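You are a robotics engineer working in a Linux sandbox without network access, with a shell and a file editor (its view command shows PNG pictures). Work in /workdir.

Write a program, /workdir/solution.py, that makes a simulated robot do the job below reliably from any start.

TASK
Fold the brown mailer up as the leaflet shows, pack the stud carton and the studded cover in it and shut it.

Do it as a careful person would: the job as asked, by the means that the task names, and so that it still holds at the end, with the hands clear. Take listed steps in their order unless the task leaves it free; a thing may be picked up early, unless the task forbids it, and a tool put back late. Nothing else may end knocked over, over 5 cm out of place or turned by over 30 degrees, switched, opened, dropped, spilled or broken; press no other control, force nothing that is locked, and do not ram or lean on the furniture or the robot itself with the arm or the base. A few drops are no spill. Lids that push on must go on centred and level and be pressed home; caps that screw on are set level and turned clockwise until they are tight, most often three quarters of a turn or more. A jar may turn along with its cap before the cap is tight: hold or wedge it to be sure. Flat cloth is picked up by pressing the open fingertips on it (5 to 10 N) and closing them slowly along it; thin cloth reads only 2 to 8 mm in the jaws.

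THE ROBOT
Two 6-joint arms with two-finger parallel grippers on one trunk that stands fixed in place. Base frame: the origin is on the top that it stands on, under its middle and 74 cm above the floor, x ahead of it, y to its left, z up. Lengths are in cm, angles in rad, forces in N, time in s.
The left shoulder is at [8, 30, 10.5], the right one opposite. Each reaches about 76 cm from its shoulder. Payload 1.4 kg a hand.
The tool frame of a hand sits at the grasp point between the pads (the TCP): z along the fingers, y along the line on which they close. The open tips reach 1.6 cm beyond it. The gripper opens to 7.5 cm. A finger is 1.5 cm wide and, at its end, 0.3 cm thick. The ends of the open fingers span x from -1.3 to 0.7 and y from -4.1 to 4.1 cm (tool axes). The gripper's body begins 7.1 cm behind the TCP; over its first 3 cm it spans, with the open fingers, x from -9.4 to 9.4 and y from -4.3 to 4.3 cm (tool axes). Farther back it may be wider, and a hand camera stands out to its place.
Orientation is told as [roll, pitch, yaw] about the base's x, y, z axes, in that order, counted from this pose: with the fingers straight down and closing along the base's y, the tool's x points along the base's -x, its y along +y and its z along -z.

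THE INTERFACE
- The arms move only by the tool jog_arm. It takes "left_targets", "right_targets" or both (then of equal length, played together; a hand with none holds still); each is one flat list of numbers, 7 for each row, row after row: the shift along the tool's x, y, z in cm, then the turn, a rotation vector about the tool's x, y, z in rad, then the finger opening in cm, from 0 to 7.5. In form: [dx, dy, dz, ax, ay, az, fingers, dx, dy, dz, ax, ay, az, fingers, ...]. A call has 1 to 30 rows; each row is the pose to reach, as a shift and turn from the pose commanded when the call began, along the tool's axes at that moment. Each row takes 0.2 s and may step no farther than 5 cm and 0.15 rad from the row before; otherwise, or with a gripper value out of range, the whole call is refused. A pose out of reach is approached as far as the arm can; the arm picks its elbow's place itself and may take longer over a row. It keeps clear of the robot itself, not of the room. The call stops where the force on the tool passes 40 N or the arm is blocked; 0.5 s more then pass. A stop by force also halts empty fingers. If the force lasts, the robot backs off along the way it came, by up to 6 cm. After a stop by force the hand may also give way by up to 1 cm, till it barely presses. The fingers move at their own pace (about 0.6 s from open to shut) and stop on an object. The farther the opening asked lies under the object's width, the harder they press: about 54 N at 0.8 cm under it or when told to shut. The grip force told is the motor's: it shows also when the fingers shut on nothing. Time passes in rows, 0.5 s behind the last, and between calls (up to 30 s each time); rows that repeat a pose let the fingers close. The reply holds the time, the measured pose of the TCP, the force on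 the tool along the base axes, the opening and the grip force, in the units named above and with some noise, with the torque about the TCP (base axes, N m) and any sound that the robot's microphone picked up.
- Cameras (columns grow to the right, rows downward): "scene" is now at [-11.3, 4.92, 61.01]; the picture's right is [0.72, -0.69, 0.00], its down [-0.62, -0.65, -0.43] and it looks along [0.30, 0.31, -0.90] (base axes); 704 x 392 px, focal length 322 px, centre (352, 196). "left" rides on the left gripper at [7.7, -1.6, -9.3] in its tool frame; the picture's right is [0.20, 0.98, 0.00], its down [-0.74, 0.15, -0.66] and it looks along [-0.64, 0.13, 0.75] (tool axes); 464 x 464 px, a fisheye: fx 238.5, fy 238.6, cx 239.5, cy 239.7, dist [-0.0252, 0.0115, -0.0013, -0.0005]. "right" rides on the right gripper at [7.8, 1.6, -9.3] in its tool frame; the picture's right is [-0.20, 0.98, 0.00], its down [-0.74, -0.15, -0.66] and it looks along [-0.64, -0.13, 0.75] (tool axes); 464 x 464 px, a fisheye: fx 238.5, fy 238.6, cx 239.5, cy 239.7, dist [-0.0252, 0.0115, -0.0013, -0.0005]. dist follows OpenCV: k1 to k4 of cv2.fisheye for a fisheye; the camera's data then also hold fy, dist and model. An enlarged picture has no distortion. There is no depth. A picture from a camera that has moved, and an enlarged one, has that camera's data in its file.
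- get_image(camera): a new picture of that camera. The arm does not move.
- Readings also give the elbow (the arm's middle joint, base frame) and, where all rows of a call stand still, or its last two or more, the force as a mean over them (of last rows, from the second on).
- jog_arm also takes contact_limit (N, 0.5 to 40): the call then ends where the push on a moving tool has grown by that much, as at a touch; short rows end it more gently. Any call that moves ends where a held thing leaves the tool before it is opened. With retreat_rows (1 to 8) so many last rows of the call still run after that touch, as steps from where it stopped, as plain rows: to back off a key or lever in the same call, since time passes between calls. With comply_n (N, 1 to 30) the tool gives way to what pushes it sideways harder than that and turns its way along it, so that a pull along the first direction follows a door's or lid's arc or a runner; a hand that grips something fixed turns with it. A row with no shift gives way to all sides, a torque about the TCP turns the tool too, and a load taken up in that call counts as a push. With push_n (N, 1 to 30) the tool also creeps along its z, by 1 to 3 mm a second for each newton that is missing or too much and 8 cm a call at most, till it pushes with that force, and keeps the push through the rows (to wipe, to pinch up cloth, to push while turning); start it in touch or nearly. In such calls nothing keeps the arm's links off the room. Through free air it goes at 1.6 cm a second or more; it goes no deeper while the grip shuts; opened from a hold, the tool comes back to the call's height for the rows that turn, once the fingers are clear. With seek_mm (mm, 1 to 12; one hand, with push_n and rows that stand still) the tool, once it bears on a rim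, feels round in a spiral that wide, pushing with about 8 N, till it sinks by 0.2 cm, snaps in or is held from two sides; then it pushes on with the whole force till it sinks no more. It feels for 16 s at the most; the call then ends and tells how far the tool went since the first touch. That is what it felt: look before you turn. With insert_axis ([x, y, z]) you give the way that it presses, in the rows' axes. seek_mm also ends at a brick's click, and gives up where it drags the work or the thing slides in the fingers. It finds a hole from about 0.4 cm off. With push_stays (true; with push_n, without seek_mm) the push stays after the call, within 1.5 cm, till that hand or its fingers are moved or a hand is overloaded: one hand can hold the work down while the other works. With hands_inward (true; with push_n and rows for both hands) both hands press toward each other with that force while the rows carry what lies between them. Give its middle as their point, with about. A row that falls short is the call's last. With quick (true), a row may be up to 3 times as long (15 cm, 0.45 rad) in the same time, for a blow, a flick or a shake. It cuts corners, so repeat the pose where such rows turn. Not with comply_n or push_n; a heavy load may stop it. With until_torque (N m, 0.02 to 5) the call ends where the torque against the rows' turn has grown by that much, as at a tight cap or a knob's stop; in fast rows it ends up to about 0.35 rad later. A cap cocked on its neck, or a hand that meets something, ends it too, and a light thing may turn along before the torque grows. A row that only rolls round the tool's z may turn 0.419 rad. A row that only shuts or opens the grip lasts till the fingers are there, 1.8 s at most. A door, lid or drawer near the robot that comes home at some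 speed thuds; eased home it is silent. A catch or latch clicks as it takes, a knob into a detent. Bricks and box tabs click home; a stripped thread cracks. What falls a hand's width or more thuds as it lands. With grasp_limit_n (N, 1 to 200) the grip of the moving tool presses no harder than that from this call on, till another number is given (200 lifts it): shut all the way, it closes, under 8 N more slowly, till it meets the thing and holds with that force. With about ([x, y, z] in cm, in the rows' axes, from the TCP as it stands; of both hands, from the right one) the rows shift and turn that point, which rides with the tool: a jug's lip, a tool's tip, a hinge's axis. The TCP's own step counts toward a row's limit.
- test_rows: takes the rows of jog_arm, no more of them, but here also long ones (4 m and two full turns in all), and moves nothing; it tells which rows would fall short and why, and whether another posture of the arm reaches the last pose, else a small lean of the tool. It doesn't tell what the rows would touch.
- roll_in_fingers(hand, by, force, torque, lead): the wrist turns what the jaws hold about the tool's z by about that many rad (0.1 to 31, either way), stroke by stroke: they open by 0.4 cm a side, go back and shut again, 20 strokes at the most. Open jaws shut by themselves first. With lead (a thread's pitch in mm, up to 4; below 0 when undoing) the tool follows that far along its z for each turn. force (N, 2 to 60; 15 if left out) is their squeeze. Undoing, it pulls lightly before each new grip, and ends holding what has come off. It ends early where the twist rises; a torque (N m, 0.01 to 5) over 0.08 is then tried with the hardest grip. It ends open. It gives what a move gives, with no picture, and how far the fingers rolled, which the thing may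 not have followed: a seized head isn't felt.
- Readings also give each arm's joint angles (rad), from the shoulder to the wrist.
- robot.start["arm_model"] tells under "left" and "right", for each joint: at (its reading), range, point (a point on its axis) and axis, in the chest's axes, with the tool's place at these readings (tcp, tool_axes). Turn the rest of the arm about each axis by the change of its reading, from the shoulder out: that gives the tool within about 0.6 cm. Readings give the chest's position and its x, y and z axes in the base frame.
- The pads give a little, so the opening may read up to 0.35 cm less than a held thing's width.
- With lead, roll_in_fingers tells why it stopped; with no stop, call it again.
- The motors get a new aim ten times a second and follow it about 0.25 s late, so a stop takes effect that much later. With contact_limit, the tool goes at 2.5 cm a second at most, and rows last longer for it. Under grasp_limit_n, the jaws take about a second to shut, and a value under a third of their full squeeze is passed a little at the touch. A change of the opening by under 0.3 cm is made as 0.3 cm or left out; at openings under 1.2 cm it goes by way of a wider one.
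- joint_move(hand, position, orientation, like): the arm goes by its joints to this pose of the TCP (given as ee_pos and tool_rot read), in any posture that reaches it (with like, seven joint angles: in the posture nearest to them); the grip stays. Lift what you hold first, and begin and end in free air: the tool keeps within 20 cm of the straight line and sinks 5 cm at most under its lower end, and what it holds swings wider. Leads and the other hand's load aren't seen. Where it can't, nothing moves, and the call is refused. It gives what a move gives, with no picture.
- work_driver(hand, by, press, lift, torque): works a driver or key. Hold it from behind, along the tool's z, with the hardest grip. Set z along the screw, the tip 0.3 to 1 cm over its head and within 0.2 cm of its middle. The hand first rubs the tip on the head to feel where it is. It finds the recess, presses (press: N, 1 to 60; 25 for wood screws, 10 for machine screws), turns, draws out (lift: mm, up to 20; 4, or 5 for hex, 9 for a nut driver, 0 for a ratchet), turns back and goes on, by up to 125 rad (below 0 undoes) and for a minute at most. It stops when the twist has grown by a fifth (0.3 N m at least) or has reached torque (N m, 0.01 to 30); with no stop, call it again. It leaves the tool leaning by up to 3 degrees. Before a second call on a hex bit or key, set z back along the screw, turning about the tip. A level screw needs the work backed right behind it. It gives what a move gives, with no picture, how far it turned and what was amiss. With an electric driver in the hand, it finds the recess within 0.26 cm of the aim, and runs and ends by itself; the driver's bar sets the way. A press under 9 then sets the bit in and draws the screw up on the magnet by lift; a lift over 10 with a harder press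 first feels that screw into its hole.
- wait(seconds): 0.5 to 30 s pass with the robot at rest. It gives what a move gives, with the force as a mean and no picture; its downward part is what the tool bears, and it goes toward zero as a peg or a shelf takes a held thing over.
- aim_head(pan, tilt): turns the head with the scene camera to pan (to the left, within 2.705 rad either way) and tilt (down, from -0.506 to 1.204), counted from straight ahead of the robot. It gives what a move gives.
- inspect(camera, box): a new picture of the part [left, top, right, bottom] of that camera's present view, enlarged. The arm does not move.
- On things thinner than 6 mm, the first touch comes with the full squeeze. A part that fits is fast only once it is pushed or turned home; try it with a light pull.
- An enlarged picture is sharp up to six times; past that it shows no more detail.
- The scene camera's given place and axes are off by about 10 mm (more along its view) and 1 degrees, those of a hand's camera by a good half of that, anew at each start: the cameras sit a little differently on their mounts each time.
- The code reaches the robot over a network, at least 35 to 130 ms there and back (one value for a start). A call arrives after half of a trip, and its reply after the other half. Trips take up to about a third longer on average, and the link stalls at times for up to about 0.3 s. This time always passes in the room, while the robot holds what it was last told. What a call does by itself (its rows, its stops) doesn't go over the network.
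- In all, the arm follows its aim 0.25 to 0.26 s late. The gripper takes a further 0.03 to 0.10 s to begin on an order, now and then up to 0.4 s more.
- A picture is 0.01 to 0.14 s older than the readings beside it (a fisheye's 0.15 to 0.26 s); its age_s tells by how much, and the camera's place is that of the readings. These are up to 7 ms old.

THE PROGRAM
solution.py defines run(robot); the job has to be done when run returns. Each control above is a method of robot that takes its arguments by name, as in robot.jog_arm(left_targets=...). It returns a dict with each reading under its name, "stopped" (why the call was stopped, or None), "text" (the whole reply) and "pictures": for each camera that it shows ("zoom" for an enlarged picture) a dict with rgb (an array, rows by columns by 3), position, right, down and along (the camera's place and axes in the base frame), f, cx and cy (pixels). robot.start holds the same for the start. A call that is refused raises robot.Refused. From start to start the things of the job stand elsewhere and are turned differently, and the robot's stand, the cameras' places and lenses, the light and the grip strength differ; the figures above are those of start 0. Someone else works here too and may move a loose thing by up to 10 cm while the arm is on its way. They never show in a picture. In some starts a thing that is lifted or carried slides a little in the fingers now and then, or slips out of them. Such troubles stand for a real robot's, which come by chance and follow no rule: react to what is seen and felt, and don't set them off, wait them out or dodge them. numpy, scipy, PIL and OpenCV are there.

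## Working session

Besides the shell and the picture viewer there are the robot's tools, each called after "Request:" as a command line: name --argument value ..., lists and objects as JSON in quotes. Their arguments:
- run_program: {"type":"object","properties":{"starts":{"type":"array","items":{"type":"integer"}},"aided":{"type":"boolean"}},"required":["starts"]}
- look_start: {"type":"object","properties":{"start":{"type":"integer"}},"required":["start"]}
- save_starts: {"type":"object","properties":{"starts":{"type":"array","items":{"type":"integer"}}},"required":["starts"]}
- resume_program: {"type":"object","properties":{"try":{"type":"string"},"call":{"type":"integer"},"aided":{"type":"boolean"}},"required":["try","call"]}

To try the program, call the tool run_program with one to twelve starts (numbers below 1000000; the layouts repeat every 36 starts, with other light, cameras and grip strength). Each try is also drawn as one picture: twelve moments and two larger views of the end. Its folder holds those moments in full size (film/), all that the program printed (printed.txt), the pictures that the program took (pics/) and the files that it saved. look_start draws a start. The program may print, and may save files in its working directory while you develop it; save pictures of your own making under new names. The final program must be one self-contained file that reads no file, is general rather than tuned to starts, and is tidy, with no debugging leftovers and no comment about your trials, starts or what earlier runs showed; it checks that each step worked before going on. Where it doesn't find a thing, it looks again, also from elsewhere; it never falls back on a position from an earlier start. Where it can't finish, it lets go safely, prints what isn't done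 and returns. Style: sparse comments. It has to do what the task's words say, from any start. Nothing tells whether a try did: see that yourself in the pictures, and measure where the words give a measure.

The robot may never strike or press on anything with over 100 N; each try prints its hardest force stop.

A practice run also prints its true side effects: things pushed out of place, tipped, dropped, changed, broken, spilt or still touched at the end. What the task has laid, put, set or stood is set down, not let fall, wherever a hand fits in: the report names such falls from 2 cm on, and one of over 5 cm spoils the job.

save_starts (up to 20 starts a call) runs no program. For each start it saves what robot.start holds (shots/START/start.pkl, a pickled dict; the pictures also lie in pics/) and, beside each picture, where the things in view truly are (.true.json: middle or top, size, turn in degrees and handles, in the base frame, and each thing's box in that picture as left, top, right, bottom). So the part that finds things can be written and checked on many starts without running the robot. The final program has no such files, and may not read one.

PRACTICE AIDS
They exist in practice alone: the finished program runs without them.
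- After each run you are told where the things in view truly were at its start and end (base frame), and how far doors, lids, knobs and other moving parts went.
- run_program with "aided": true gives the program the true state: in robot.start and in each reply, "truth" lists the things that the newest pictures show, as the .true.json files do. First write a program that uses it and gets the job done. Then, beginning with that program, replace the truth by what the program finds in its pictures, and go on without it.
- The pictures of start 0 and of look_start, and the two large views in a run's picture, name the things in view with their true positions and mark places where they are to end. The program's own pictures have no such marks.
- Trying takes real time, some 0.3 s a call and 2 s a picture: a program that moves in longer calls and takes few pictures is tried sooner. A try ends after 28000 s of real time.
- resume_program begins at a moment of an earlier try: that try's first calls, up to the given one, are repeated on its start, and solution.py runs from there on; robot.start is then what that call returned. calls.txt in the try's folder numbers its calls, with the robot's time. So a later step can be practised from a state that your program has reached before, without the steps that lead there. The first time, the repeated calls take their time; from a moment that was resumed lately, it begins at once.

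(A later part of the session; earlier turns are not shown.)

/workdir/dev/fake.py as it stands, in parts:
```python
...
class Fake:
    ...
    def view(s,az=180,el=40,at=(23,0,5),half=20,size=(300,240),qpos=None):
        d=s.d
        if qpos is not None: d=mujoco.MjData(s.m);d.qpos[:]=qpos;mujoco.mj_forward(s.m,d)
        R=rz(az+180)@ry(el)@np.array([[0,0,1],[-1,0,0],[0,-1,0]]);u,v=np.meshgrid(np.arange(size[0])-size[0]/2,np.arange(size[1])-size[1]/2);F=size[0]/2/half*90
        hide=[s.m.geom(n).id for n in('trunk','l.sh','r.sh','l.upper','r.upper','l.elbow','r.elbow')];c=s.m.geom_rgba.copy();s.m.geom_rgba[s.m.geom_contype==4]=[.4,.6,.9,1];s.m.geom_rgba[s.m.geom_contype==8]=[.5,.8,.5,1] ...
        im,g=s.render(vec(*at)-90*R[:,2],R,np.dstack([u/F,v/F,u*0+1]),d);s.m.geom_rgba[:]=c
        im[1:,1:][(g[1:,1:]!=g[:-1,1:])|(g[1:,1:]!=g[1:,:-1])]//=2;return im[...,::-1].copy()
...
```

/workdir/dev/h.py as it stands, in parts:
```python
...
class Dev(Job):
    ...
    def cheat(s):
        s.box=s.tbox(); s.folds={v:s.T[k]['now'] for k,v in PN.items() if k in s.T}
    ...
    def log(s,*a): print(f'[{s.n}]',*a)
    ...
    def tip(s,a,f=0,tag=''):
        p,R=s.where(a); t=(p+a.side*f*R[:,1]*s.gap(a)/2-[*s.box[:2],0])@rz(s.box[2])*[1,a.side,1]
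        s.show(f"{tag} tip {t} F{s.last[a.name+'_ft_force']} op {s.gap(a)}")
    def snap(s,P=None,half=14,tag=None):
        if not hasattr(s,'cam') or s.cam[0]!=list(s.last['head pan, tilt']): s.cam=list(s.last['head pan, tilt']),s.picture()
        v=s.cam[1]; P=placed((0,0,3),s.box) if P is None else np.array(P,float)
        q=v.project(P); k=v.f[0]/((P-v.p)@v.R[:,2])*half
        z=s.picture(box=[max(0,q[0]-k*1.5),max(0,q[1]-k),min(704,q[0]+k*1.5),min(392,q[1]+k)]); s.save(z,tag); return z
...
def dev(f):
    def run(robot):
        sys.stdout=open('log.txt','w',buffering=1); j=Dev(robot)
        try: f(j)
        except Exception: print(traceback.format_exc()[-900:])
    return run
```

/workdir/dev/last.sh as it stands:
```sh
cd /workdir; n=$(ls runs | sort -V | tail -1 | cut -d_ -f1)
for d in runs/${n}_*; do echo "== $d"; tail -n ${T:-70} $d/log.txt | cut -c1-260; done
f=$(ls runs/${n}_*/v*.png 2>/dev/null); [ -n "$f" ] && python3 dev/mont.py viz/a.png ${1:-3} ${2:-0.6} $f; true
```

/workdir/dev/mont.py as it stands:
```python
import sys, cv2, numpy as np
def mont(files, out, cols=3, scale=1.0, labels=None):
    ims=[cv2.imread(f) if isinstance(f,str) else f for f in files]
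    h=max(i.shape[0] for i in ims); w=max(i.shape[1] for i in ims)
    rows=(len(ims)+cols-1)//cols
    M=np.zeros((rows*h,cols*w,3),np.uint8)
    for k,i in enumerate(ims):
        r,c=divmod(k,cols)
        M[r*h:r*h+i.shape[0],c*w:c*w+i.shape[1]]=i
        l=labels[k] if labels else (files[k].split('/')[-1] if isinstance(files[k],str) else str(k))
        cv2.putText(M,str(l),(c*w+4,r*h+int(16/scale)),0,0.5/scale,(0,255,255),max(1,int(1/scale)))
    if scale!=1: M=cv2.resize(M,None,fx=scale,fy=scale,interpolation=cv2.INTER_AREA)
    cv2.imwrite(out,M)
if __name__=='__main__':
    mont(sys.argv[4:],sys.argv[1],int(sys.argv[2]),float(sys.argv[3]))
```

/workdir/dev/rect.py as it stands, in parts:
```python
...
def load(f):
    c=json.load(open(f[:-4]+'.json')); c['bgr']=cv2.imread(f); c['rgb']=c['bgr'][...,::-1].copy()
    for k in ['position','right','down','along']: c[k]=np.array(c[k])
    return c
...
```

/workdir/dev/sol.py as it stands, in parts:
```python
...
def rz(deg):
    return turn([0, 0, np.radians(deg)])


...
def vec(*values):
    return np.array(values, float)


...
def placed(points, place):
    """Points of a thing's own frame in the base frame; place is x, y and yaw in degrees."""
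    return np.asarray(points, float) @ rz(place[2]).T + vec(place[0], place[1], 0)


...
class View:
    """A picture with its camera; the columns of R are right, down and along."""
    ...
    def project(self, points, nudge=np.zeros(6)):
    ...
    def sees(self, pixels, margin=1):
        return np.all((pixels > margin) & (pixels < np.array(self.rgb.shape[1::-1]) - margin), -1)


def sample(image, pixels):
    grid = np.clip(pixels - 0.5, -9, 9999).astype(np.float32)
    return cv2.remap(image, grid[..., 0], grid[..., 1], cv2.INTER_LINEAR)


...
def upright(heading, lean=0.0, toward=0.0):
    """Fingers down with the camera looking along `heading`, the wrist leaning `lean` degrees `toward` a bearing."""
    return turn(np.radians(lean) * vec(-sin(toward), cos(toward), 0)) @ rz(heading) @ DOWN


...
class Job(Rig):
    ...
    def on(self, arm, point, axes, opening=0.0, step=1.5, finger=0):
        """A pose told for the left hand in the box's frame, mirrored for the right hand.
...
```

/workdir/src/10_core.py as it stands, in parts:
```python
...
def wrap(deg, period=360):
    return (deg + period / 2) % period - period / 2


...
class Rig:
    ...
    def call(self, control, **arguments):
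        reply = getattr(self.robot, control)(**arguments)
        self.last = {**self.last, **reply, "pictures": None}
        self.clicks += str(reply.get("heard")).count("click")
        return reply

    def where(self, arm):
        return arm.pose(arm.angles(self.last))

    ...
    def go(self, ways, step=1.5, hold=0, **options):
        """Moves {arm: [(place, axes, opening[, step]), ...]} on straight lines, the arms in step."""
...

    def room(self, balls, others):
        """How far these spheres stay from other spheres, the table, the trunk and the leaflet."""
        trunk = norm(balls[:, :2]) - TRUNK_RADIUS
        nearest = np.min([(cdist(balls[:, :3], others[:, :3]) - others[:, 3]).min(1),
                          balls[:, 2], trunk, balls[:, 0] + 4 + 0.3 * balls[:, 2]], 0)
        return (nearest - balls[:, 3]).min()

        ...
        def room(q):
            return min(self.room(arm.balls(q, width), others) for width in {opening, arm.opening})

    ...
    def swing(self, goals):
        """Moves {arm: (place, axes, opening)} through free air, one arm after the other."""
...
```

View /workdir/viz/a.png

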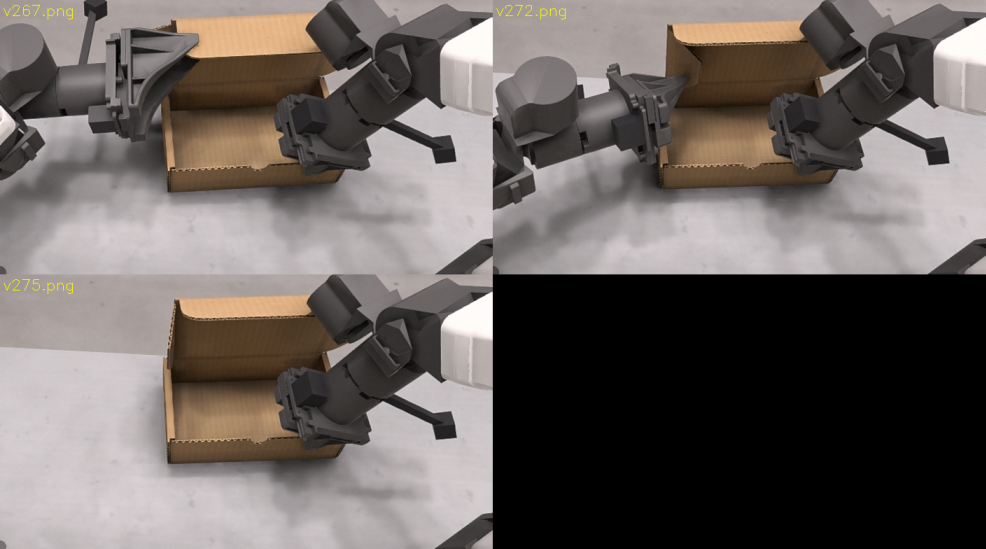

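```bash
cd /workdir; python3 - <<'E'
s=open('src/10_core.py').read()
k=s.index('    def room(self')
s=s[:k]+'''    def trace(self, arm, way, most=3.0):
        """Follows poses against a spring, leading each by what the soft arm fell short before."""
        lead = np.zeros(3)
        for p, *rest in way:
            self.go({arm: [(p + lead, *rest)]})
            lead = np.clip(lead + 0.8 * (p - self.where(arm)[0]), -most, most)

'''+s[k:]
open('src/10_core.py','w').write(s)
E
cat > solution.py <<'E'
import sys; sys.path.insert(0,'/workdir/dev')
from h import *
def main(j):
    L,R=j.arms; j.cheat(); j.folds['wing',1]=80
    def at(y,op,step=1.): return j.on(L,(6.4,y,12),upright(-90,85,90),op,step,1)
    j.swing({L:at(14,4.4)})
    j.go({L:[at(10,4.4),at(8,4.2),at(6.3,3.4)]}); j.tip(L,1,'in')
    for op in(3,2.6,2.2,1.8,1.4):
        j.go({L:[at(6.3,op,.2)]},hold=3); j.tip(L,1,f'{op} {j.last["left_finger_force"]}')
        if j.last["left_finger_force"]>20: break
    j.call('wait',seconds=5); j.snap(half=16)
    j.go({L:[at(6.3,5.5),at(14,5.5)]}); j.tip(L,1,'out')
run=dev(main)
E
```

```text
(no output)
```

Request:
resume_program --try "054_start13" --call 274 --aided true

```text
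start 13: the program ran to its end; ended at 705 s after 10 calls; force stops 0; side effects: spares box front is still touched; spares box flap is still touched; picture: runs/055_start13/film.png
truly, at the start (base frame, cm): brown mailer middle [21.8, 1.4, 0.2], turned 79.0 degrees; stud carton middle [9.1, 60.9, 1.0], turned -2.0 degrees; brown mailer inside top [21.4, 1.5, 0.3], turned 79.0 degrees; studded cover middle [19.3, 36.6, 0.9], turned -129.0 degrees; brown mailer left front ear middle [28.2, -13.3, 0.2], turned to -0.0 degrees (shut 90.0, open 0.0); brown mailer left inner wall middle [17.9, -18.8, 0.2], turned to 0.0 degrees (shut 90.0, open 0.0); brown mailer left wall top middle [18.6, -15.6, 0.2], turned to 0.0 degrees (shut 90.0, open 0.0); brown mailer left outer wall middle [19.2, -12.2, 0.2], turned to 0.0 degrees (shut 90.0, open 0.0); brown mailer front wall middle [30.8, -0.3, 0.2], turned to 0.0 degrees (shut 90.0, open 0.0); brown mailer left back ear middle [10.4, -9.9, 0.2], turned to 0.0 degrees (shut 90.0, open 0.0); brown mailer right inner wall middle [25.6, 21.7, 0.2], turned to 0.0 degrees (shut 90.0, open 0.0); brown mailer back wall middle [12.7, 3.1, 0.2], turned to -0.0 degrees (shut 90.0, open 0.0); brown mailer right front ear middle [33.2, 12.7, 0.2], turned to -0.0 degrees (shut 90.0, open 0.0); brown mailer right wall top middle [25.0, 18.4, 0.2], turned to 0.0 degrees (shut 90.0, open 0.0)
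truly, at the end (base frame, cm): brown mailer middle [27.7, -8.3, 0.2], turned -84.0 degrees; stud carton middle [9.1, 60.9, 1.0], turned -2.0 degrees; brown mailer inside top [28.1, -8.2, 0.3], turned -84.0 degrees; studded cover middle [19.3, 36.6, 0.9], turned -129.0 degrees; brown mailer left lid wing middle [30.3, 2.2, 12.3], turned to 78.5 degrees (shut 90.0, open 0.0); brown mailer right inner wall middle [28.8, -18.4, 3.3], turned to 97.1 degrees (shut 90.0, open 0.0); brown mailer right wall top middle [28.8, -18.7, 6.3], turned to 82.1 degrees (shut 90.0, open 0.0); brown mailer front wall middle [21.5, -9.0, 3.2], turned to 89.4 degrees (shut 90.0, open 0.0); brown mailer right outer wall middle [28.9, -19.1, 3.2], turned to 89.6 degrees (shut 90.0, open 0.0); brown mailer left wall top middle [26.5, 2.2, 6.3], turned to 78.9 degrees (shut 90.0, open 0.0); brown mailer left outer wall middle [26.5, 2.5, 3.2], turned to 89.6 degrees (shut 90.0, open 0.0); brown mailer left inner wall middle [26.6, 1.8, 3.4], turned to 100.3 degrees (shut 90.0, open 0.0); brown mailer left front ear middle [23.1, 1.8, 3.1], turned to 89.6 degrees (shut 90.0, open 0.0); brown mailer back wall middle [33.8, -7.6, 3.2], turned to 90.6 degrees (shut 90.0, open 0.0); brown mailer right lid wing middle [34.9, -19.5, 12.4], turned to 0.3 degrees (shut 90.0, open 0.0); brown mailer lid middle [33.6, -7.6, 12.3], turned to 0.8 degrees (shut 90.0, open 0.0)
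truly, parts that move: brown mailer left front ear turns from 90 (shut) to 0 (open) degrees: -0 at the start, -0 to 89.6 on the way, 89.6 at the end; brown mailer left inner wall turns from 90 (shut) to 0 (open) degrees: 0 at the start, 0 to 100.4 on the way, 100.3 at the end; brown mailer left wall top turns from 90 (shut) to 0 (open) degrees: 0 at the start, 0 to 78.9 on the way, 78.9 at the end; brown mailer left outer wall turns from 90 (shut) to 0 (open) degrees: 0 at the start, 0 to 89.7 on the way, 89.6 at the end; brown mailer front wall turns from 90 (shut) to 0 (open) degrees: 0 at the start, 0 to 90.4 on the way, 89.4 at the end; brown mailer left back ear turns from 90 (shut) to 0 (open) degrees: 0 at the start, 0 to 0 on the way, 0 at the end; brown mailer right inner wall turns from 90 (shut) to 0 (open) degrees: 0 at the start, 0 to 97.2 on the way, 97.1 at the end; brown mailer back wall turns from 90 (shut) to 0 (open) degrees: -0 at the start, -0 to 90.6 on the way, 90.6 at the end
```

```bash
cd /workdir; sh dev/last.sh 2 0.7 | sed 's/lFE.*rIW=[0-9]*//'
```

```text
== runs/055_start13
[276] in tip [ 6.12  6.4  11.85] F[-3.0, 3.8, 0.4] op 3.46 box [27.7 -8.3  6. ]  FW=89 BW=90  lWG=137 FLAP=64
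[277] 3 0.8 tip [ 6.36  6.48 11.9 ] F[-1.4, 1.2, -0.6] op 3.07 box [27.7 -8.3  6. ]  FW=89 BW=90  lWG=143 FLAP=64
[278] 2.6 0.8 tip [ 6.15  6.46 11.84] F[-2.9, 1.3, 0.4] op 2.57 box [27.7 -8.3  6. ]  FW=89 BW=90  lWG=147 FLAP=64
[279] 2.2 0.2 tip [ 6.27  6.4  11.92] F[-3.1, 1.8, -0.4] op 2.28 box [27.7 -8.3  6. ]  FW=89 BW=91  lWG=152 FLAP=64
[280] 1.8 0.5 tip [ 6.07  6.36 11.8 ] F[-2.8, 2.0, -0.8] op 1.8 box [27.7 -8.3  6. ]  FW=89 BW=91  lWG=158 FLAP=64
[281] 1.4 0.9 tip [ 6.16  6.37 11.83] F[-2.3, 1.4, 0.4] op 1.34 box [27.7 -8.3  6. ]  FW=89 BW=91  lWG=164 FLAP=64
[284] out tip [ 6.35 14.01 11.93] F[2.0, -2.9, -1.2] op 5.5 box [27.7 -8.3  6. ]  FW=89 BW=91  lWG=78 FLAP=64
```

```bash
cd /workdir; ls shots/0 shots/0/pics; python3 - <<'E'
import json,glob,numpy as np
for s in range(36):
    T={}
    for f in glob.glob(f'shots/{s}/**/*.true.json',recursive=True):
        d=json.load(open(f)); d=d if isinstance(d,list) else d.get('things',d)
        for t in d: T[t['name']]=t
    o=f'{s:2d}'
    for n in('brown mailer','stud carton','studded cover'):
        if n in T:
            c=T[n]['centre']; o+=f"  {n[-6:]} ({c[0]:5.1f},{c[1]:5.1f}) {T[n]['yaw']:5.0f}"+(f" r{np.hypot(c[0]-6,abs(c[1])-30):3.0f}" if n[0]=='s' else '')
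        else: o+='  '+' '*31
    print(o,[n for n in T if not n.startswith(('brown','stud','goal'))])
print(T.get('stud carton'))
E
```

```text
shots/0:
pics
start.pkl

shots/0/pics:
000_left.json
000_left.png
000_left.true.json
000_right.json
000_right.png
000_right.true.json
000_scene.json
000_scene.png
000_scene.true.json
 0  mailer ( 20.1,  1.5)    77  carton ( 19.0, 47.0)    67 r 21   cover (  1.9, 53.4)   -77 r 24 []
 1  mailer ( 22.3,-21.3)    79  carton ( 30.4,  9.0)  -151 r 32   cover ( 22.8, 29.6)    40 r 17 []
 2  mailer ( 25.8,-18.5)   121  carton ( 21.8, 22.0)   -54 r 18   cover ( 27.5,  9.0)   -57 r 30 []
 3  mailer ( 23.9,-15.9)    67  carton ( 19.2, 35.8)    60 r 14   cover ( 22.1, 14.0)    98 r 23 []
 4  mailer ( 22.8,  8.7)    63  carton ( 27.4, 37.9)   -33 r 23   cover ( 10.5, 47.9)   165 r 18 []
 5  mailer ( 26.8,-17.3)    60  carton ( 22.3, 13.2)   -66 r 23   cover ( 34.4, 15.8)   -45 r 32 []
 6  mailer ( 28.5,-24.1)    91  carton (  6.6, 10.4)  -171 r 20   cover ( 18.7, 18.7)    89 r 17 []
 7  mailer ( 24.2,-25.1)   126  carton ( 21.5, 24.7)  -105 r 16   cover (  9.8, 10.5)   144 r 20 []
 8  mailer ( 26.9, 20.3)    83  carton (  5.1, 57.8)   126 r 28   cover (  9.7, 46.7)  -170 r 17 []
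 9  mailer ( 18.9,-11.0)  -158  carton ( 27.0, 32.0)  -154 r 21   cover ( 15.5, 12.9)   127 r 20 []
10  mailer ( 17.2,  2.7)   125  carton ( 25.6, 35.0)   -15 r 20   cover ( 18.9, 45.4)   -97 r 20 []
11  mailer ( 21.0,-22.4)   105  carton ( 29.8,  4.1)  -123 r 35   cover ( 14.4, 15.2)   114 r 17 []
12  mailer ( 28.0, 10.0)    94  carton ( 18.5, 71.1)   103 r 43   cover ( 22.4, 43.1)  -146 r 21 ['leaflet']
13  mailer ( 21.8,  1.4)    79  carton (  9.1, 60.9)    -2 r 31   cover ( 19.3, 36.6)  -129 r 15 []
14  mailer ( 33.7,-28.2)   125  carton ( 18.8, 11.1)  -136 r 23   cover ( 27.8, -2.2)   -30 r 35 []
15  mailer ( 29.7,-29.5)   101  carton ( 19.0, 23.3)  -130 r 15   cover ( 35.0, 12.8)  -165 r 34 []
16  mailer ( 26.4,-26.4)    73  carton ( 16.3, 17.2)   -74 r 16   cover ( 26.8, 12.6)   -78 r 27 []
17  mailer ( 34.4,-29.3)    98  carton ( 31.1, 11.6)   -49 r 31   cover ( 26.9, 24.1)    31 r 22 []
18  mailer ( 26.7,-18.7)    60  carton ( 36.2, 31.5)   -72 r 30   cover ( 22.2, 20.9)   -74 r 19 []
19  mailer ( 21.5, 20.4)   104  carton ( 24.8, 50.9)   153 r 28   cover (  6.6, 61.9)   128 r 32 []
20  mailer ( 22.5,-15.7)    58  carton ( 29.9, 26.7)   173 r 24   cover ( 15.9, 19.3)  -136 r 15 []
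21  mailer ( 28.5, 20.9)    64  carton (  6.1, 66.2)     6 r 36   cover ( 30.5, 54.9)     9 r 35 []
22  mailer ( 24.6,-22.7)   114  carton ( 26.6, 26.5)   107 r 21   cover ( 13.6, 10.0)    82 r 21 []
23  mailer ( 24.5, 21.9)   123  carton ( 28.5, 60.8)  -171 r 38   cover (  2.6, 64.3)   138 r 34 []
24  mailer ( 23.2,-36.6)   115  carton ( 23.4,  6.0)  -138 r 30   cover ( -0.2,-17.8)    25 r 14 []
25  mailer ( 21.1,  2.3)    63  carton ( 23.9, 33.3)  -125 r 18   cover ( -1.2, 46.1)   129 r 18 []
26  mailer ( 26.4,-22.0)   127  carton ( 25.6, 30.4)    88 r 20   cover ( 14.8, 20.1)    20 r 13 []
27  mailer ( 24.6,-15.9)    67  carton ( 33.8, 16.1)    52 r 31   cover ( 10.6, 14.2)   -47 r 16 []
28  mailer ( 24.7,-32.0)    78  carton ( 16.2, 14.6)    56 r 18   cover ( 25.3,  0.8)   128 r 35 []
29  mailer ( 25.3,-25.6)   101  carton ( 30.6, 15.2)  -111 r 29   cover ( 27.7, 29.9)   -13 r 22 []
30  mailer ( 23.7, 21.5)    72  carton ( 11.2, 59.9)    43 r 30   cover ( 34.8, 64.5)   -11 r 45 []
31  mailer ( 21.8,  9.6)   119  carton ( 10.9, 49.0)   -80 r 20   cover ( 27.2, 45.3)  -156 r 26 []
32  mailer ( 23.8, 21.7)    62  carton ( 16.9, 56.7)  -139 r 29   cover (  2.5, 56.3)    -2 r 27 []
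33  mailer ( 26.5,-24.0)    65  carton ( 11.7, -1.1)   -62 r 29   cover ( 19.1, 12.8)   156 r 22 []
34  mailer ( 26.1,-32.3)    97  carton ( 22.3, 20.5)   139 r 19   cover (  9.8,-10.7)  -130 r 20 []
35  mailer ( 19.5, 10.8)    74  carton ( 11.7, 67.2)   -95 r 38   cover ( 17.1, 43.5)   -65 r 17 []
{'name': 'stud carton', 'centre': [11.7, 67.2, 1.0], 'size': [8.5, 5.0, 2.0], 'yaw': -95.0, 'tilt': 0, 'foot_top_z': [0.0, 2.0], 'box': [238, 34, 383, 147]}
```

```bash
cd /workdir; cat dev/mont.py; python3 - <<'E'
import json,glob,numpy as np,cv2,sys
sys.path.insert(0,'dev')
from mont import mont
ims=[];tags=[]
for n in('studded cover','stud carton'):
  for s in range(36):
    for cam in('scene',):
        d=json.load(open(f'shots/{s}/pics/000_{cam}.true.json')); d=d if isinstance(d,list) else d.get('things',d)
        for t in d:
            if t['name']==n:
                b=t['box'];im=cv2.imread(f'shots/{s}/pics/000_{cam}.png');c=((b[0]+b[2])/2,(b[1]+b[3])/2)
                ims.append(cv2.resize(cv2.getRectSubPix(im,(64,64),c),(128,128),interpolation=cv2.INTER_CUBIC));tags.append(str(s))
mont(ims,'viz/a.png',11,1,tags)
E
```

```text
import sys, cv2, numpy as np
def mont(files, out, cols=3, scale=1.0, labels=None):
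    ims=[cv2.imread(f) if isinstance(f,str) else f for f in files]
    h=max(i.shape[0] for i in ims); w=max(i.shape[1] for i in ims)
    rows=(len(ims)+cols-1)//cols
    M=np.zeros((rows*h,cols*w,3),np.uint8)
    for k,i in enumerate(ims):
        r,c=divmod(k,cols)
        M[r*h:r*h+i.shape[0],c*w:c*w+i.shape[1]]=i
        l=labels[k] if labels else (files[k].split('/')[-1] if isinstance(files[k],str) else str(k))
        cv2.putText(M,str(l),(c*w+4,r*h+int(16/scale)),0,0.5/scale,(0,255,255),max(1,int(1/scale)))
    if scale!=1: M=cv2.resize(M,None,fx=scale,fy=scale,interpolation=cv2.INTER_AREA)
    cv2.imwrite(out,M)
if __name__=='__main__':
    mont(sys.argv[4:],sys.argv[1],int(sys.argv[2]),float(sys.argv[3]))
```

View /workdir/viz/a.png

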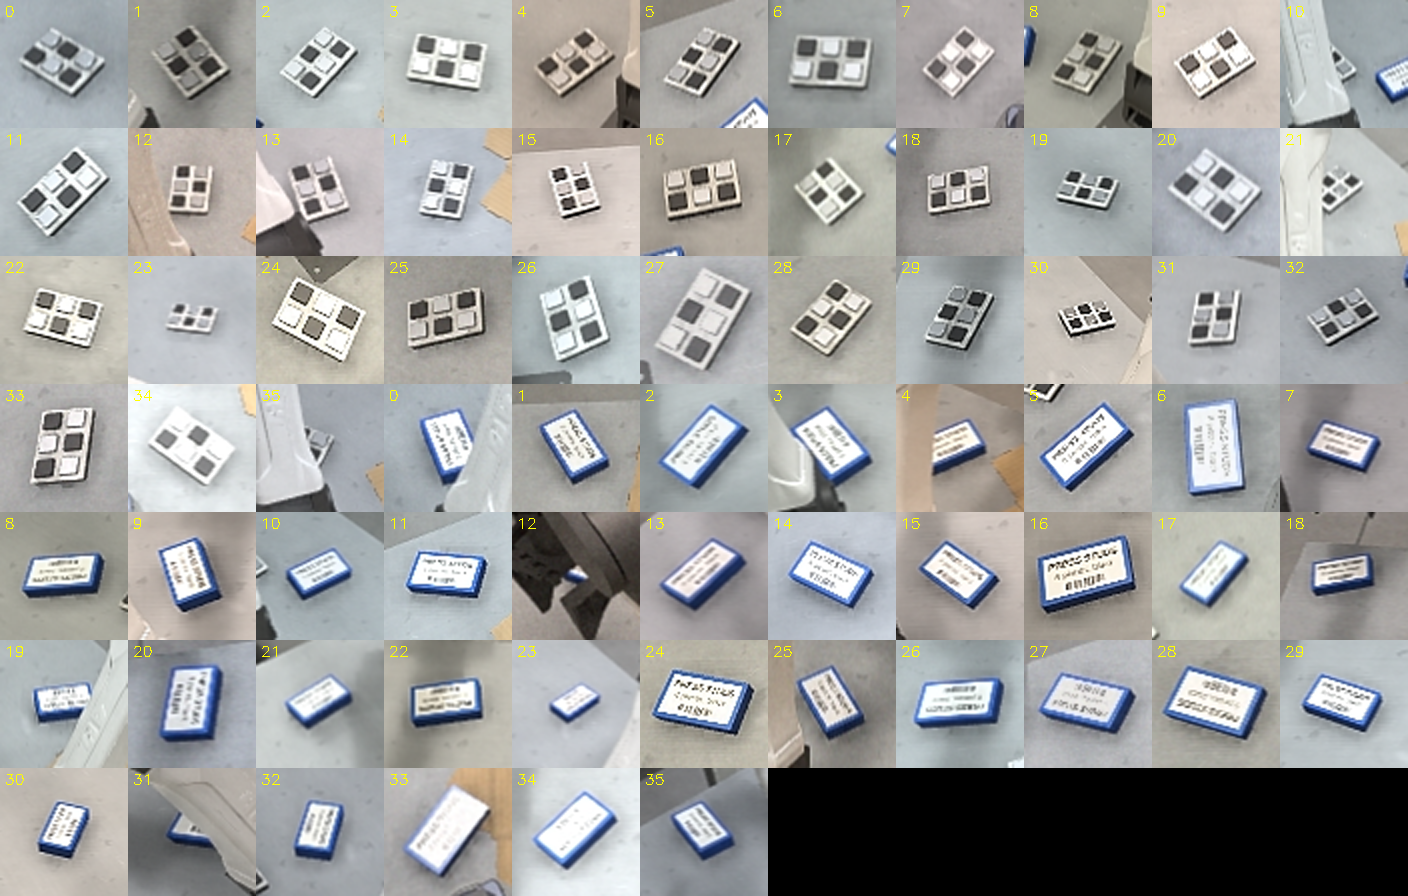

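```bash
cd /workdir; cat > /tmp/v.py <<'E'
import sys,json; sys.path.insert(0,'/workdir/dev')
from h import *
from mont import mont
ims=[]
for s,n,cam,z in[(29,'studded cover','left',1.8),(15,'studded cover','left',1.8),(18,'stud carton','left',2),(33,'studded cover','scene',1.8)]:
    S=pickle.load(open(f'shots/{s}/start.pkl','rb')); v=View(S['pictures'][cam],cam,S)
    d=json.load(open(f'shots/{s}/pics/000_{cam}.true.json')); d=d if isinstance(d,list) else d['things']
    t=[t for t in d if t['name']==n][0]; print(t,v.p)
    g=np.arange(-150,150)/25; P=placed(np.dstack([*np.meshgrid(g,-g),np.full((300,300),z)]),(*t['centre'][:2],t['yaw']))
    ims.append(sample(v.rgb,v.project(P))[...,::-1])
    b=t['box'];ims.append(cv2.resize(cv2.getRectSubPix(v.rgb,(120,120),((b[0]+b[2])/2,(b[1]+b[3])/2)),(300,300))[...,::-1])
mont(ims,'viz/a.png',4,1)
E
python3 /tmp/v.py
```

```text
{'name': 'studded cover', 'centre': [27.7, 29.9, 0.9], 'size': [7.8, 5.4, 1.8], 'yaw': -13.0, 'tilt': 0, 'foot_top_z': [0.0, 1.8], 'box': [216, -8, 329, 92]} [32.11 28.01 22.22]
{'name': 'studded cover', 'centre': [35.0, 12.8, 0.9], 'size': [7.8, 5.4, 1.8], 'yaw': -165.0, 'tilt': 0, 'foot_top_z': [0.0, 1.8], 'box': [8, 31, 125, 155]} [32.04 27.91 21.61]
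{'name': 'stud carton', 'centre': [36.2, 31.5, 1.0], 'size': [8.5, 5.0, 2.0], 'yaw': -72.0, 'tilt': 0, 'foot_top_z': [0.0, 2.0], 'box': [212, 102, 318, 172]} [32.05 27.87 21.64]
{'name': 'studded cover', 'centre': [19.1, 12.8, 0.9], 'size': [7.8, 5.4, 1.8], 'yaw': 156.0, 'tilt': 0, 'foot_top_z': [0.0, 1.8], 'box': [196, 251, 229, 290]} [-9.36 -3.73 61.74]
```

View /workdir/viz/a.png

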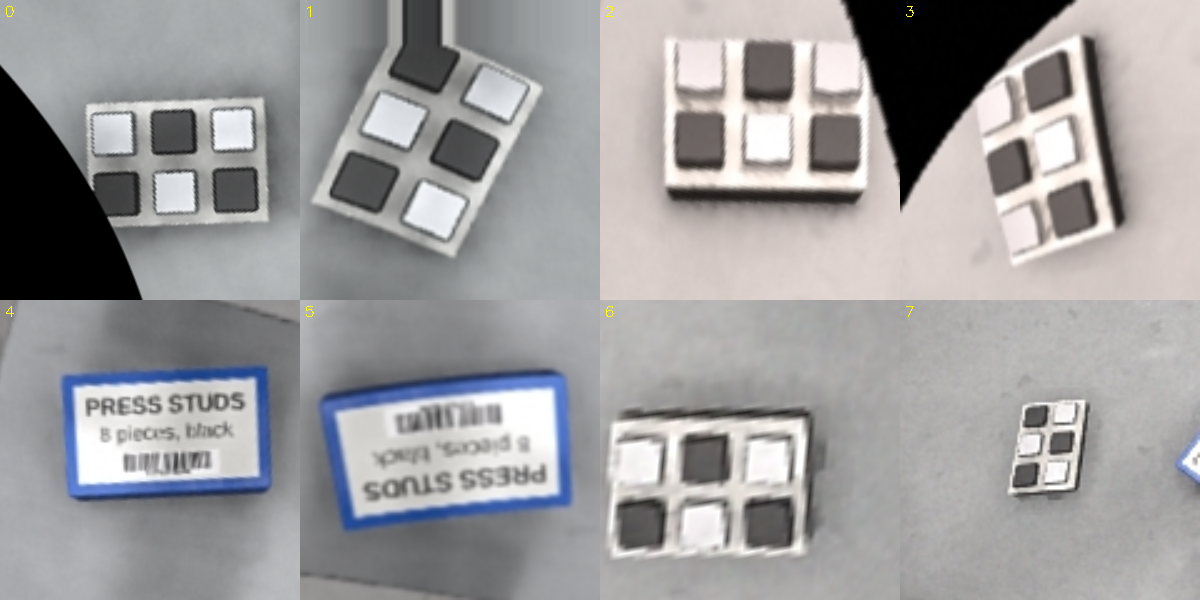

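```bash
cd /workdir; cat > src/30_things.py <<'E'


THINGS = {"carton": vec(8.5, 5.0, 2.0), "cover": vec(7.8, 5.4, 1.7)}


def thing_pattern(name, yaw, cell):
    """Plan of a thing's marks (the carton's blue rim, the cover's dark studs) and of the area that counts."""
    ticks = cell * np.arange(-int(5.2 / cell), int(5.2 / cell) + 1)
    spots = np.dstack(np.meshgrid(ticks, ticks)) @ rz(yaw)[:2, :2]

    def depth(middle, half):
        return (half - np.abs(spots - middle)).min(2)

    if name == "carton":
        marks, area = -depth(0, (3.78, 2.05)), depth(0, (4.25, 2.5))
    else:
        marks = np.max([depth(stud, 0.92) for stud in [(0, 1.25), (2.5, -1.25), (-2.5, -1.25)]], 0)
        area = depth(0, (3.65, 2.45))
    return np.float32(np.clip(0.5 + marks / (cell + 0.15), 0, 1)), np.float32(area > 0)


def find_thing(view, name, middle, reach):
    """The place of a thing within `reach` (x, y) of `middle`, or None."""
    if name == "carton":
        marks = np.clip(-view.warmth, 0, 0.8) * np.clip(view.rgb[..., 2] / np.float32(50), 0, 1)
    else:
        marks = -np.log(view.light)
    place, turns = vec(*middle[:2], 0), np.arange(0, 180 if name == "carton" else 360, 8)
    for cell in (0.3, 0.08):
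        xs, ys = (np.arange(m - r - 5.2, m + r + 5.2, cell) for m, r in zip(place, reach))
        pixels = view.project(np.dstack([*np.meshgrid(xs, ys), np.full((len(ys), len(xs)), THINGS[name][2])]))
        grain = np.random.default_rng(0).normal(0, 0.06, pixels.shape[:2])  # keeps faint texture from matching
        plan = np.float32(sample(marks, pixels) + grain * np.where(view.sees(pixels), 1, 10))
        score = 0
        for yaw in place[2] + turns:
            pattern, area = thing_pattern(name, yaw, cell)
            _, best, _, (i, j) = cv2.minMaxLoc(cv2.matchTemplate(plan, pattern, cv2.TM_CCOEFF_NORMED, mask=area))
            if best > score:
                score, place = best, vec(xs[i + len(area) // 2], ys[j + len(area) // 2], yaw)
        reach, turns = (0.6, 0.6), np.arange(-7, 8)
    view.score = score
    return place if score > 0.75 else None
E
cat > /tmp/v.py <<'E'
import sys,json; sys.path.insert(0,'/workdir/dev')
from h import *
for s in range(36):
    S=pickle.load(open(f'shots/{s}/start.pkl','rb')); o=f'{s:2d}'
    for cam in('scene','left'):
        v=View(S['pictures'][cam],cam,S)
        d=json.load(open(f'shots/{s}/pics/000_scene.true.json')); d=d if isinstance(d,list) else d['things']
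        for n in THINGS:
            t=[t for t in d if t['name'].endswith(n) and t['name'][0]=='s'][0]; t0=time.time()
            p=find_thing(v,n,(22,0),(28,80)); o+=f' | {v.score:.2f} '+(' '*14 if p is None else '%4.1f %4.1f %4.0f'%(*(p[:2]-t['centre'][:2]),wrap(p[2]-t['yaw'],180)))
    print(o,round(time.time()-t0,1))
E
python3 /tmp/v.py
```

```text
 0 | 0.74                | 0.87  0.8  0.9    0 | 0.23                | 0.39                0.8
 1 | 0.91  1.4  0.3    0 | 0.90  1.4  0.1    0 | 0.47                | 0.49                0.8
 2 | 0.91 -0.2 -0.2    0 | 0.92 -0.3 -0.2    0 | 0.44                | 0.45                0.8
 3 | 0.86 -0.7 -0.3   -1 | 0.92 -1.1 -0.1    0 | 0.92  0.5  0.5    3 | 0.48                0.8
 4 | 0.55                | 0.90 -2.2 -0.3    1 | 0.89 -0.2  0.4   -2 | 0.49                0.8
 5 | 0.94 -0.7  1.3    1 | 0.88 -0.9  1.3    0 | 0.46                | 0.81  1.7  0.9    2 0.9
 6 | 0.86 -0.4 -1.1   -1 | 0.89 -0.5 -1.4   -1 | 0.43                | 0.47                0.9
 7 | 0.84 -1.2 -0.6   -1 | 0.91 -0.8 -0.3    0 | 0.42                | 0.43                1.0
 8 | 0.84  0.3  0.8    2 | 0.91  0.4  0.7    0 | 0.09                | 0.41                0.9
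 9 | 0.93  2.0  0.7   -1 | 0.72                | 0.44                | 0.50                0.9
10 | 0.87  0.8 -0.4    1 | 0.63                | 0.84  0.4 -0.8   -1 | 0.87  0.3 -0.1    0 0.8
11 | 0.95  0.5  2.0    0 | 0.82  0.4  2.1    0 | 0.36                | 0.43                0.8
12 | 0.23                | 0.90  1.2  2.5   -1 | 0.58                | 0.56                0.8
13 | 0.78 -0.2 -2.4   -1 | 0.90 -0.5 -1.8    0 | 0.72                | 0.55                0.9
14 | 0.93  1.2 -1.0    0 | 0.87  1.2 -1.4    0 | 0.46                | 0.48                0.8
15 | 0.95  0.4  0.7    1 | 0.75                | 0.44                | 0.74                0.9
16 | 0.93 -1.6  1.1    1 | 0.78 -1.9  1.3    1 | 0.44                | 0.42                0.8
17 | 0.83  0.4 -1.5    0 | 0.91  0.3 -1.7   -1 | 0.79  0.3  2.2    0 | 0.75  2.8  2.8   -2 0.9
18 | 0.82 -1.6 -0.9    0 | 0.89 -1.4 -0.7    0 | 0.86  0.9 -0.4    3 | 0.46                0.8
19 | 0.78 -0.3 -0.2   -1 | 0.89 -0.2  0.0   -1 | 0.34                | 0.47                0.8
20 | 0.90 -0.8  0.3    1 | 0.92 -0.6  0.0    1 | 0.70                | 0.44                0.8
21 | 0.82 -0.6 -2.0    0 | 0.90 -0.9 -1.8    1 | 0.51                | 0.48                0.9
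22 | 0.88 -0.2  0.5    1 | 0.53                | 0.45                | 0.46                0.9
23 | 0.74                | 0.85  0.1 -1.5    0 | 0.09                | 0.45                0.8
24 | 0.94 -0.7 -0.0    0 | 0.79 -0.8  0.2    0 | 0.45                | 0.44                0.8
25 | 0.92  1.2  0.6   -1 | 0.88  0.9  0.6    0 | 0.44                | 0.46                0.9
26 | 0.90  0.1  2.0    1 | 0.90 -0.4  1.5    0 | 0.47                | 0.40                0.8
27 | 0.91  0.6  1.0    1 | 0.88 -0.3  0.7    1 | 0.75                | 0.51                0.8
28 | 0.90 -1.3 -0.2    0 | 0.88 -1.7  0.1   -1 | 0.47                | 0.47                0.9
29 | 0.95 -0.1  0.6    0 | 0.88 -0.2  0.7    0 | 0.81  1.1  0.1    3 | 0.65                0.9
30 | 0.91 -1.4  2.4    2 | 0.72                | 0.17                | 0.49                0.8
31 | 0.43                | 0.89 -0.6  0.9    0 | 0.88  1.6 -2.5    1 | 0.55                0.8
32 | 0.92  1.1  1.2    0 | 0.86  0.7  0.7    0 | 0.05                | 0.37                0.8
33 | 0.65                | 0.85  2.3  0.7    0 | 0.45                | 0.47                0.8
34 | 0.88  0.8 -0.6    1 | 0.95  1.4 -0.2    0 | 0.46                | 0.45                0.8
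35 | 0.87  2.1 -1.2   -2 | 0.57                | 0.66                | 0.66                0.7
```

```bash
cd /workdir; python3 - <<'E'
s=open('src/30_things.py').read()
i=s.index('    if name == "carton":\n        marks = np.clip(-view');k=s.index('    place, turns =')
s=s[:i]+'''    marks = np.clip(-view.warmth, 0, 1) * view.rgb[..., 2] / 150 if name == "carton" else -view.light / 90
'''+s[k:]
open('src/30_things.py','w').write(s)
E
python3 /tmp/v.py | cut -c1-48 | paste - - 
```

```text
 0 | 0.76  1.6  1.1   -1 | 0.84  0.8  0.9    0 |	 1 | 0.87  1.4  0.3   -1 | 0.86  1.4  0.1    0 |
 2 | 0.90 -0.1 -0.2    1 | 0.90 -0.3 -0.1    0 |	 3 | 0.82 -0.7 -0.3   -1 | 0.91 -1.1 -0.1   -1 |
 4 | 0.45                | 0.88 -2.2 -0.3    1 |	 5 | 0.91 -0.7  1.3    1 | 0.86 -0.9  1.3    0 |
 6 | 0.87 -0.4 -1.1   -1 | 0.86 -0.5 -1.4    0 |	 7 | 0.77 -1.1 -0.5    0 | 0.90 -0.8 -0.3    0 |
 8 | 0.77  0.3  0.8    2 | 0.87  0.4  0.7    0 |	 9 | 0.92  2.0  0.7   -1 | 0.81  1.0  0.1   -1 |
10 | 0.86  0.8 -0.4    1 | 0.60                |	11 | 0.94  0.5  2.0    0 | 0.84  0.4  2.2    0 |
12 | 0.23                | 0.88  1.2  2.5   -1 |	13 | 0.74                | 0.88 -0.5 -1.8    0 |
14 | 0.94  1.2 -1.0    0 | 0.87  1.2 -1.4    0 |	15 | 0.92  0.4  0.7    1 | 0.84  0.8  0.4    0 |
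16 | 0.89 -1.6  1.2    1 | 0.84 -1.8  1.3    1 |	17 | 0.80  0.5 -1.5    0 | 0.90  0.3 -1.7   -1 |
18 | 0.74                | 0.87 -1.4 -0.7    0 |	19 | 0.77 -0.3 -0.2   -1 | 0.83 -0.2  0.0   -1 |
20 | 0.86 -0.8  0.3    1 | 0.91 -0.6  0.0    1 |	21 | 0.81 -0.6 -2.0    0 | 0.88 -0.9 -1.8    1 |
22 | 0.79 -0.2  0.7    1 | 0.85  0.4  0.7    1 |	23 | 0.75 -0.4 -0.7    1 | 0.84  0.1 -1.5    1 |
24 | 0.91 -0.6  0.0    0 | 0.87 -0.8  0.2    0 |	25 | 0.86  1.1  0.6   -1 | 0.87  0.9  0.6    0 |
26 | 0.90  0.1  2.0    0 | 0.89 -0.4  1.5    0 |	27 | 0.91  0.6  1.0    1 | 0.88 -0.3  0.7    0 |
28 | 0.87 -1.3 -0.2    0 | 0.88 -1.7  0.1   -1 |	29 | 0.94 -0.1  0.6    0 | 0.85 -0.2  0.7    0 |
30 | 0.87 -1.4  2.4    2 | 0.77 -1.1  2.9    1 |	31 | 0.41                | 0.85 -0.6  0.9    0 |
32 | 0.91  1.1  1.2    0 | 0.85  0.7  0.7    0 |	33 | 0.68                | 0.85  2.4  0.7    0 |
34 | 0.90  0.8 -0.6    1 | 0.96  1.4 -0.2    0 |	35 | 0.83  2.1 -1.1   -2 | 0.56                |
```

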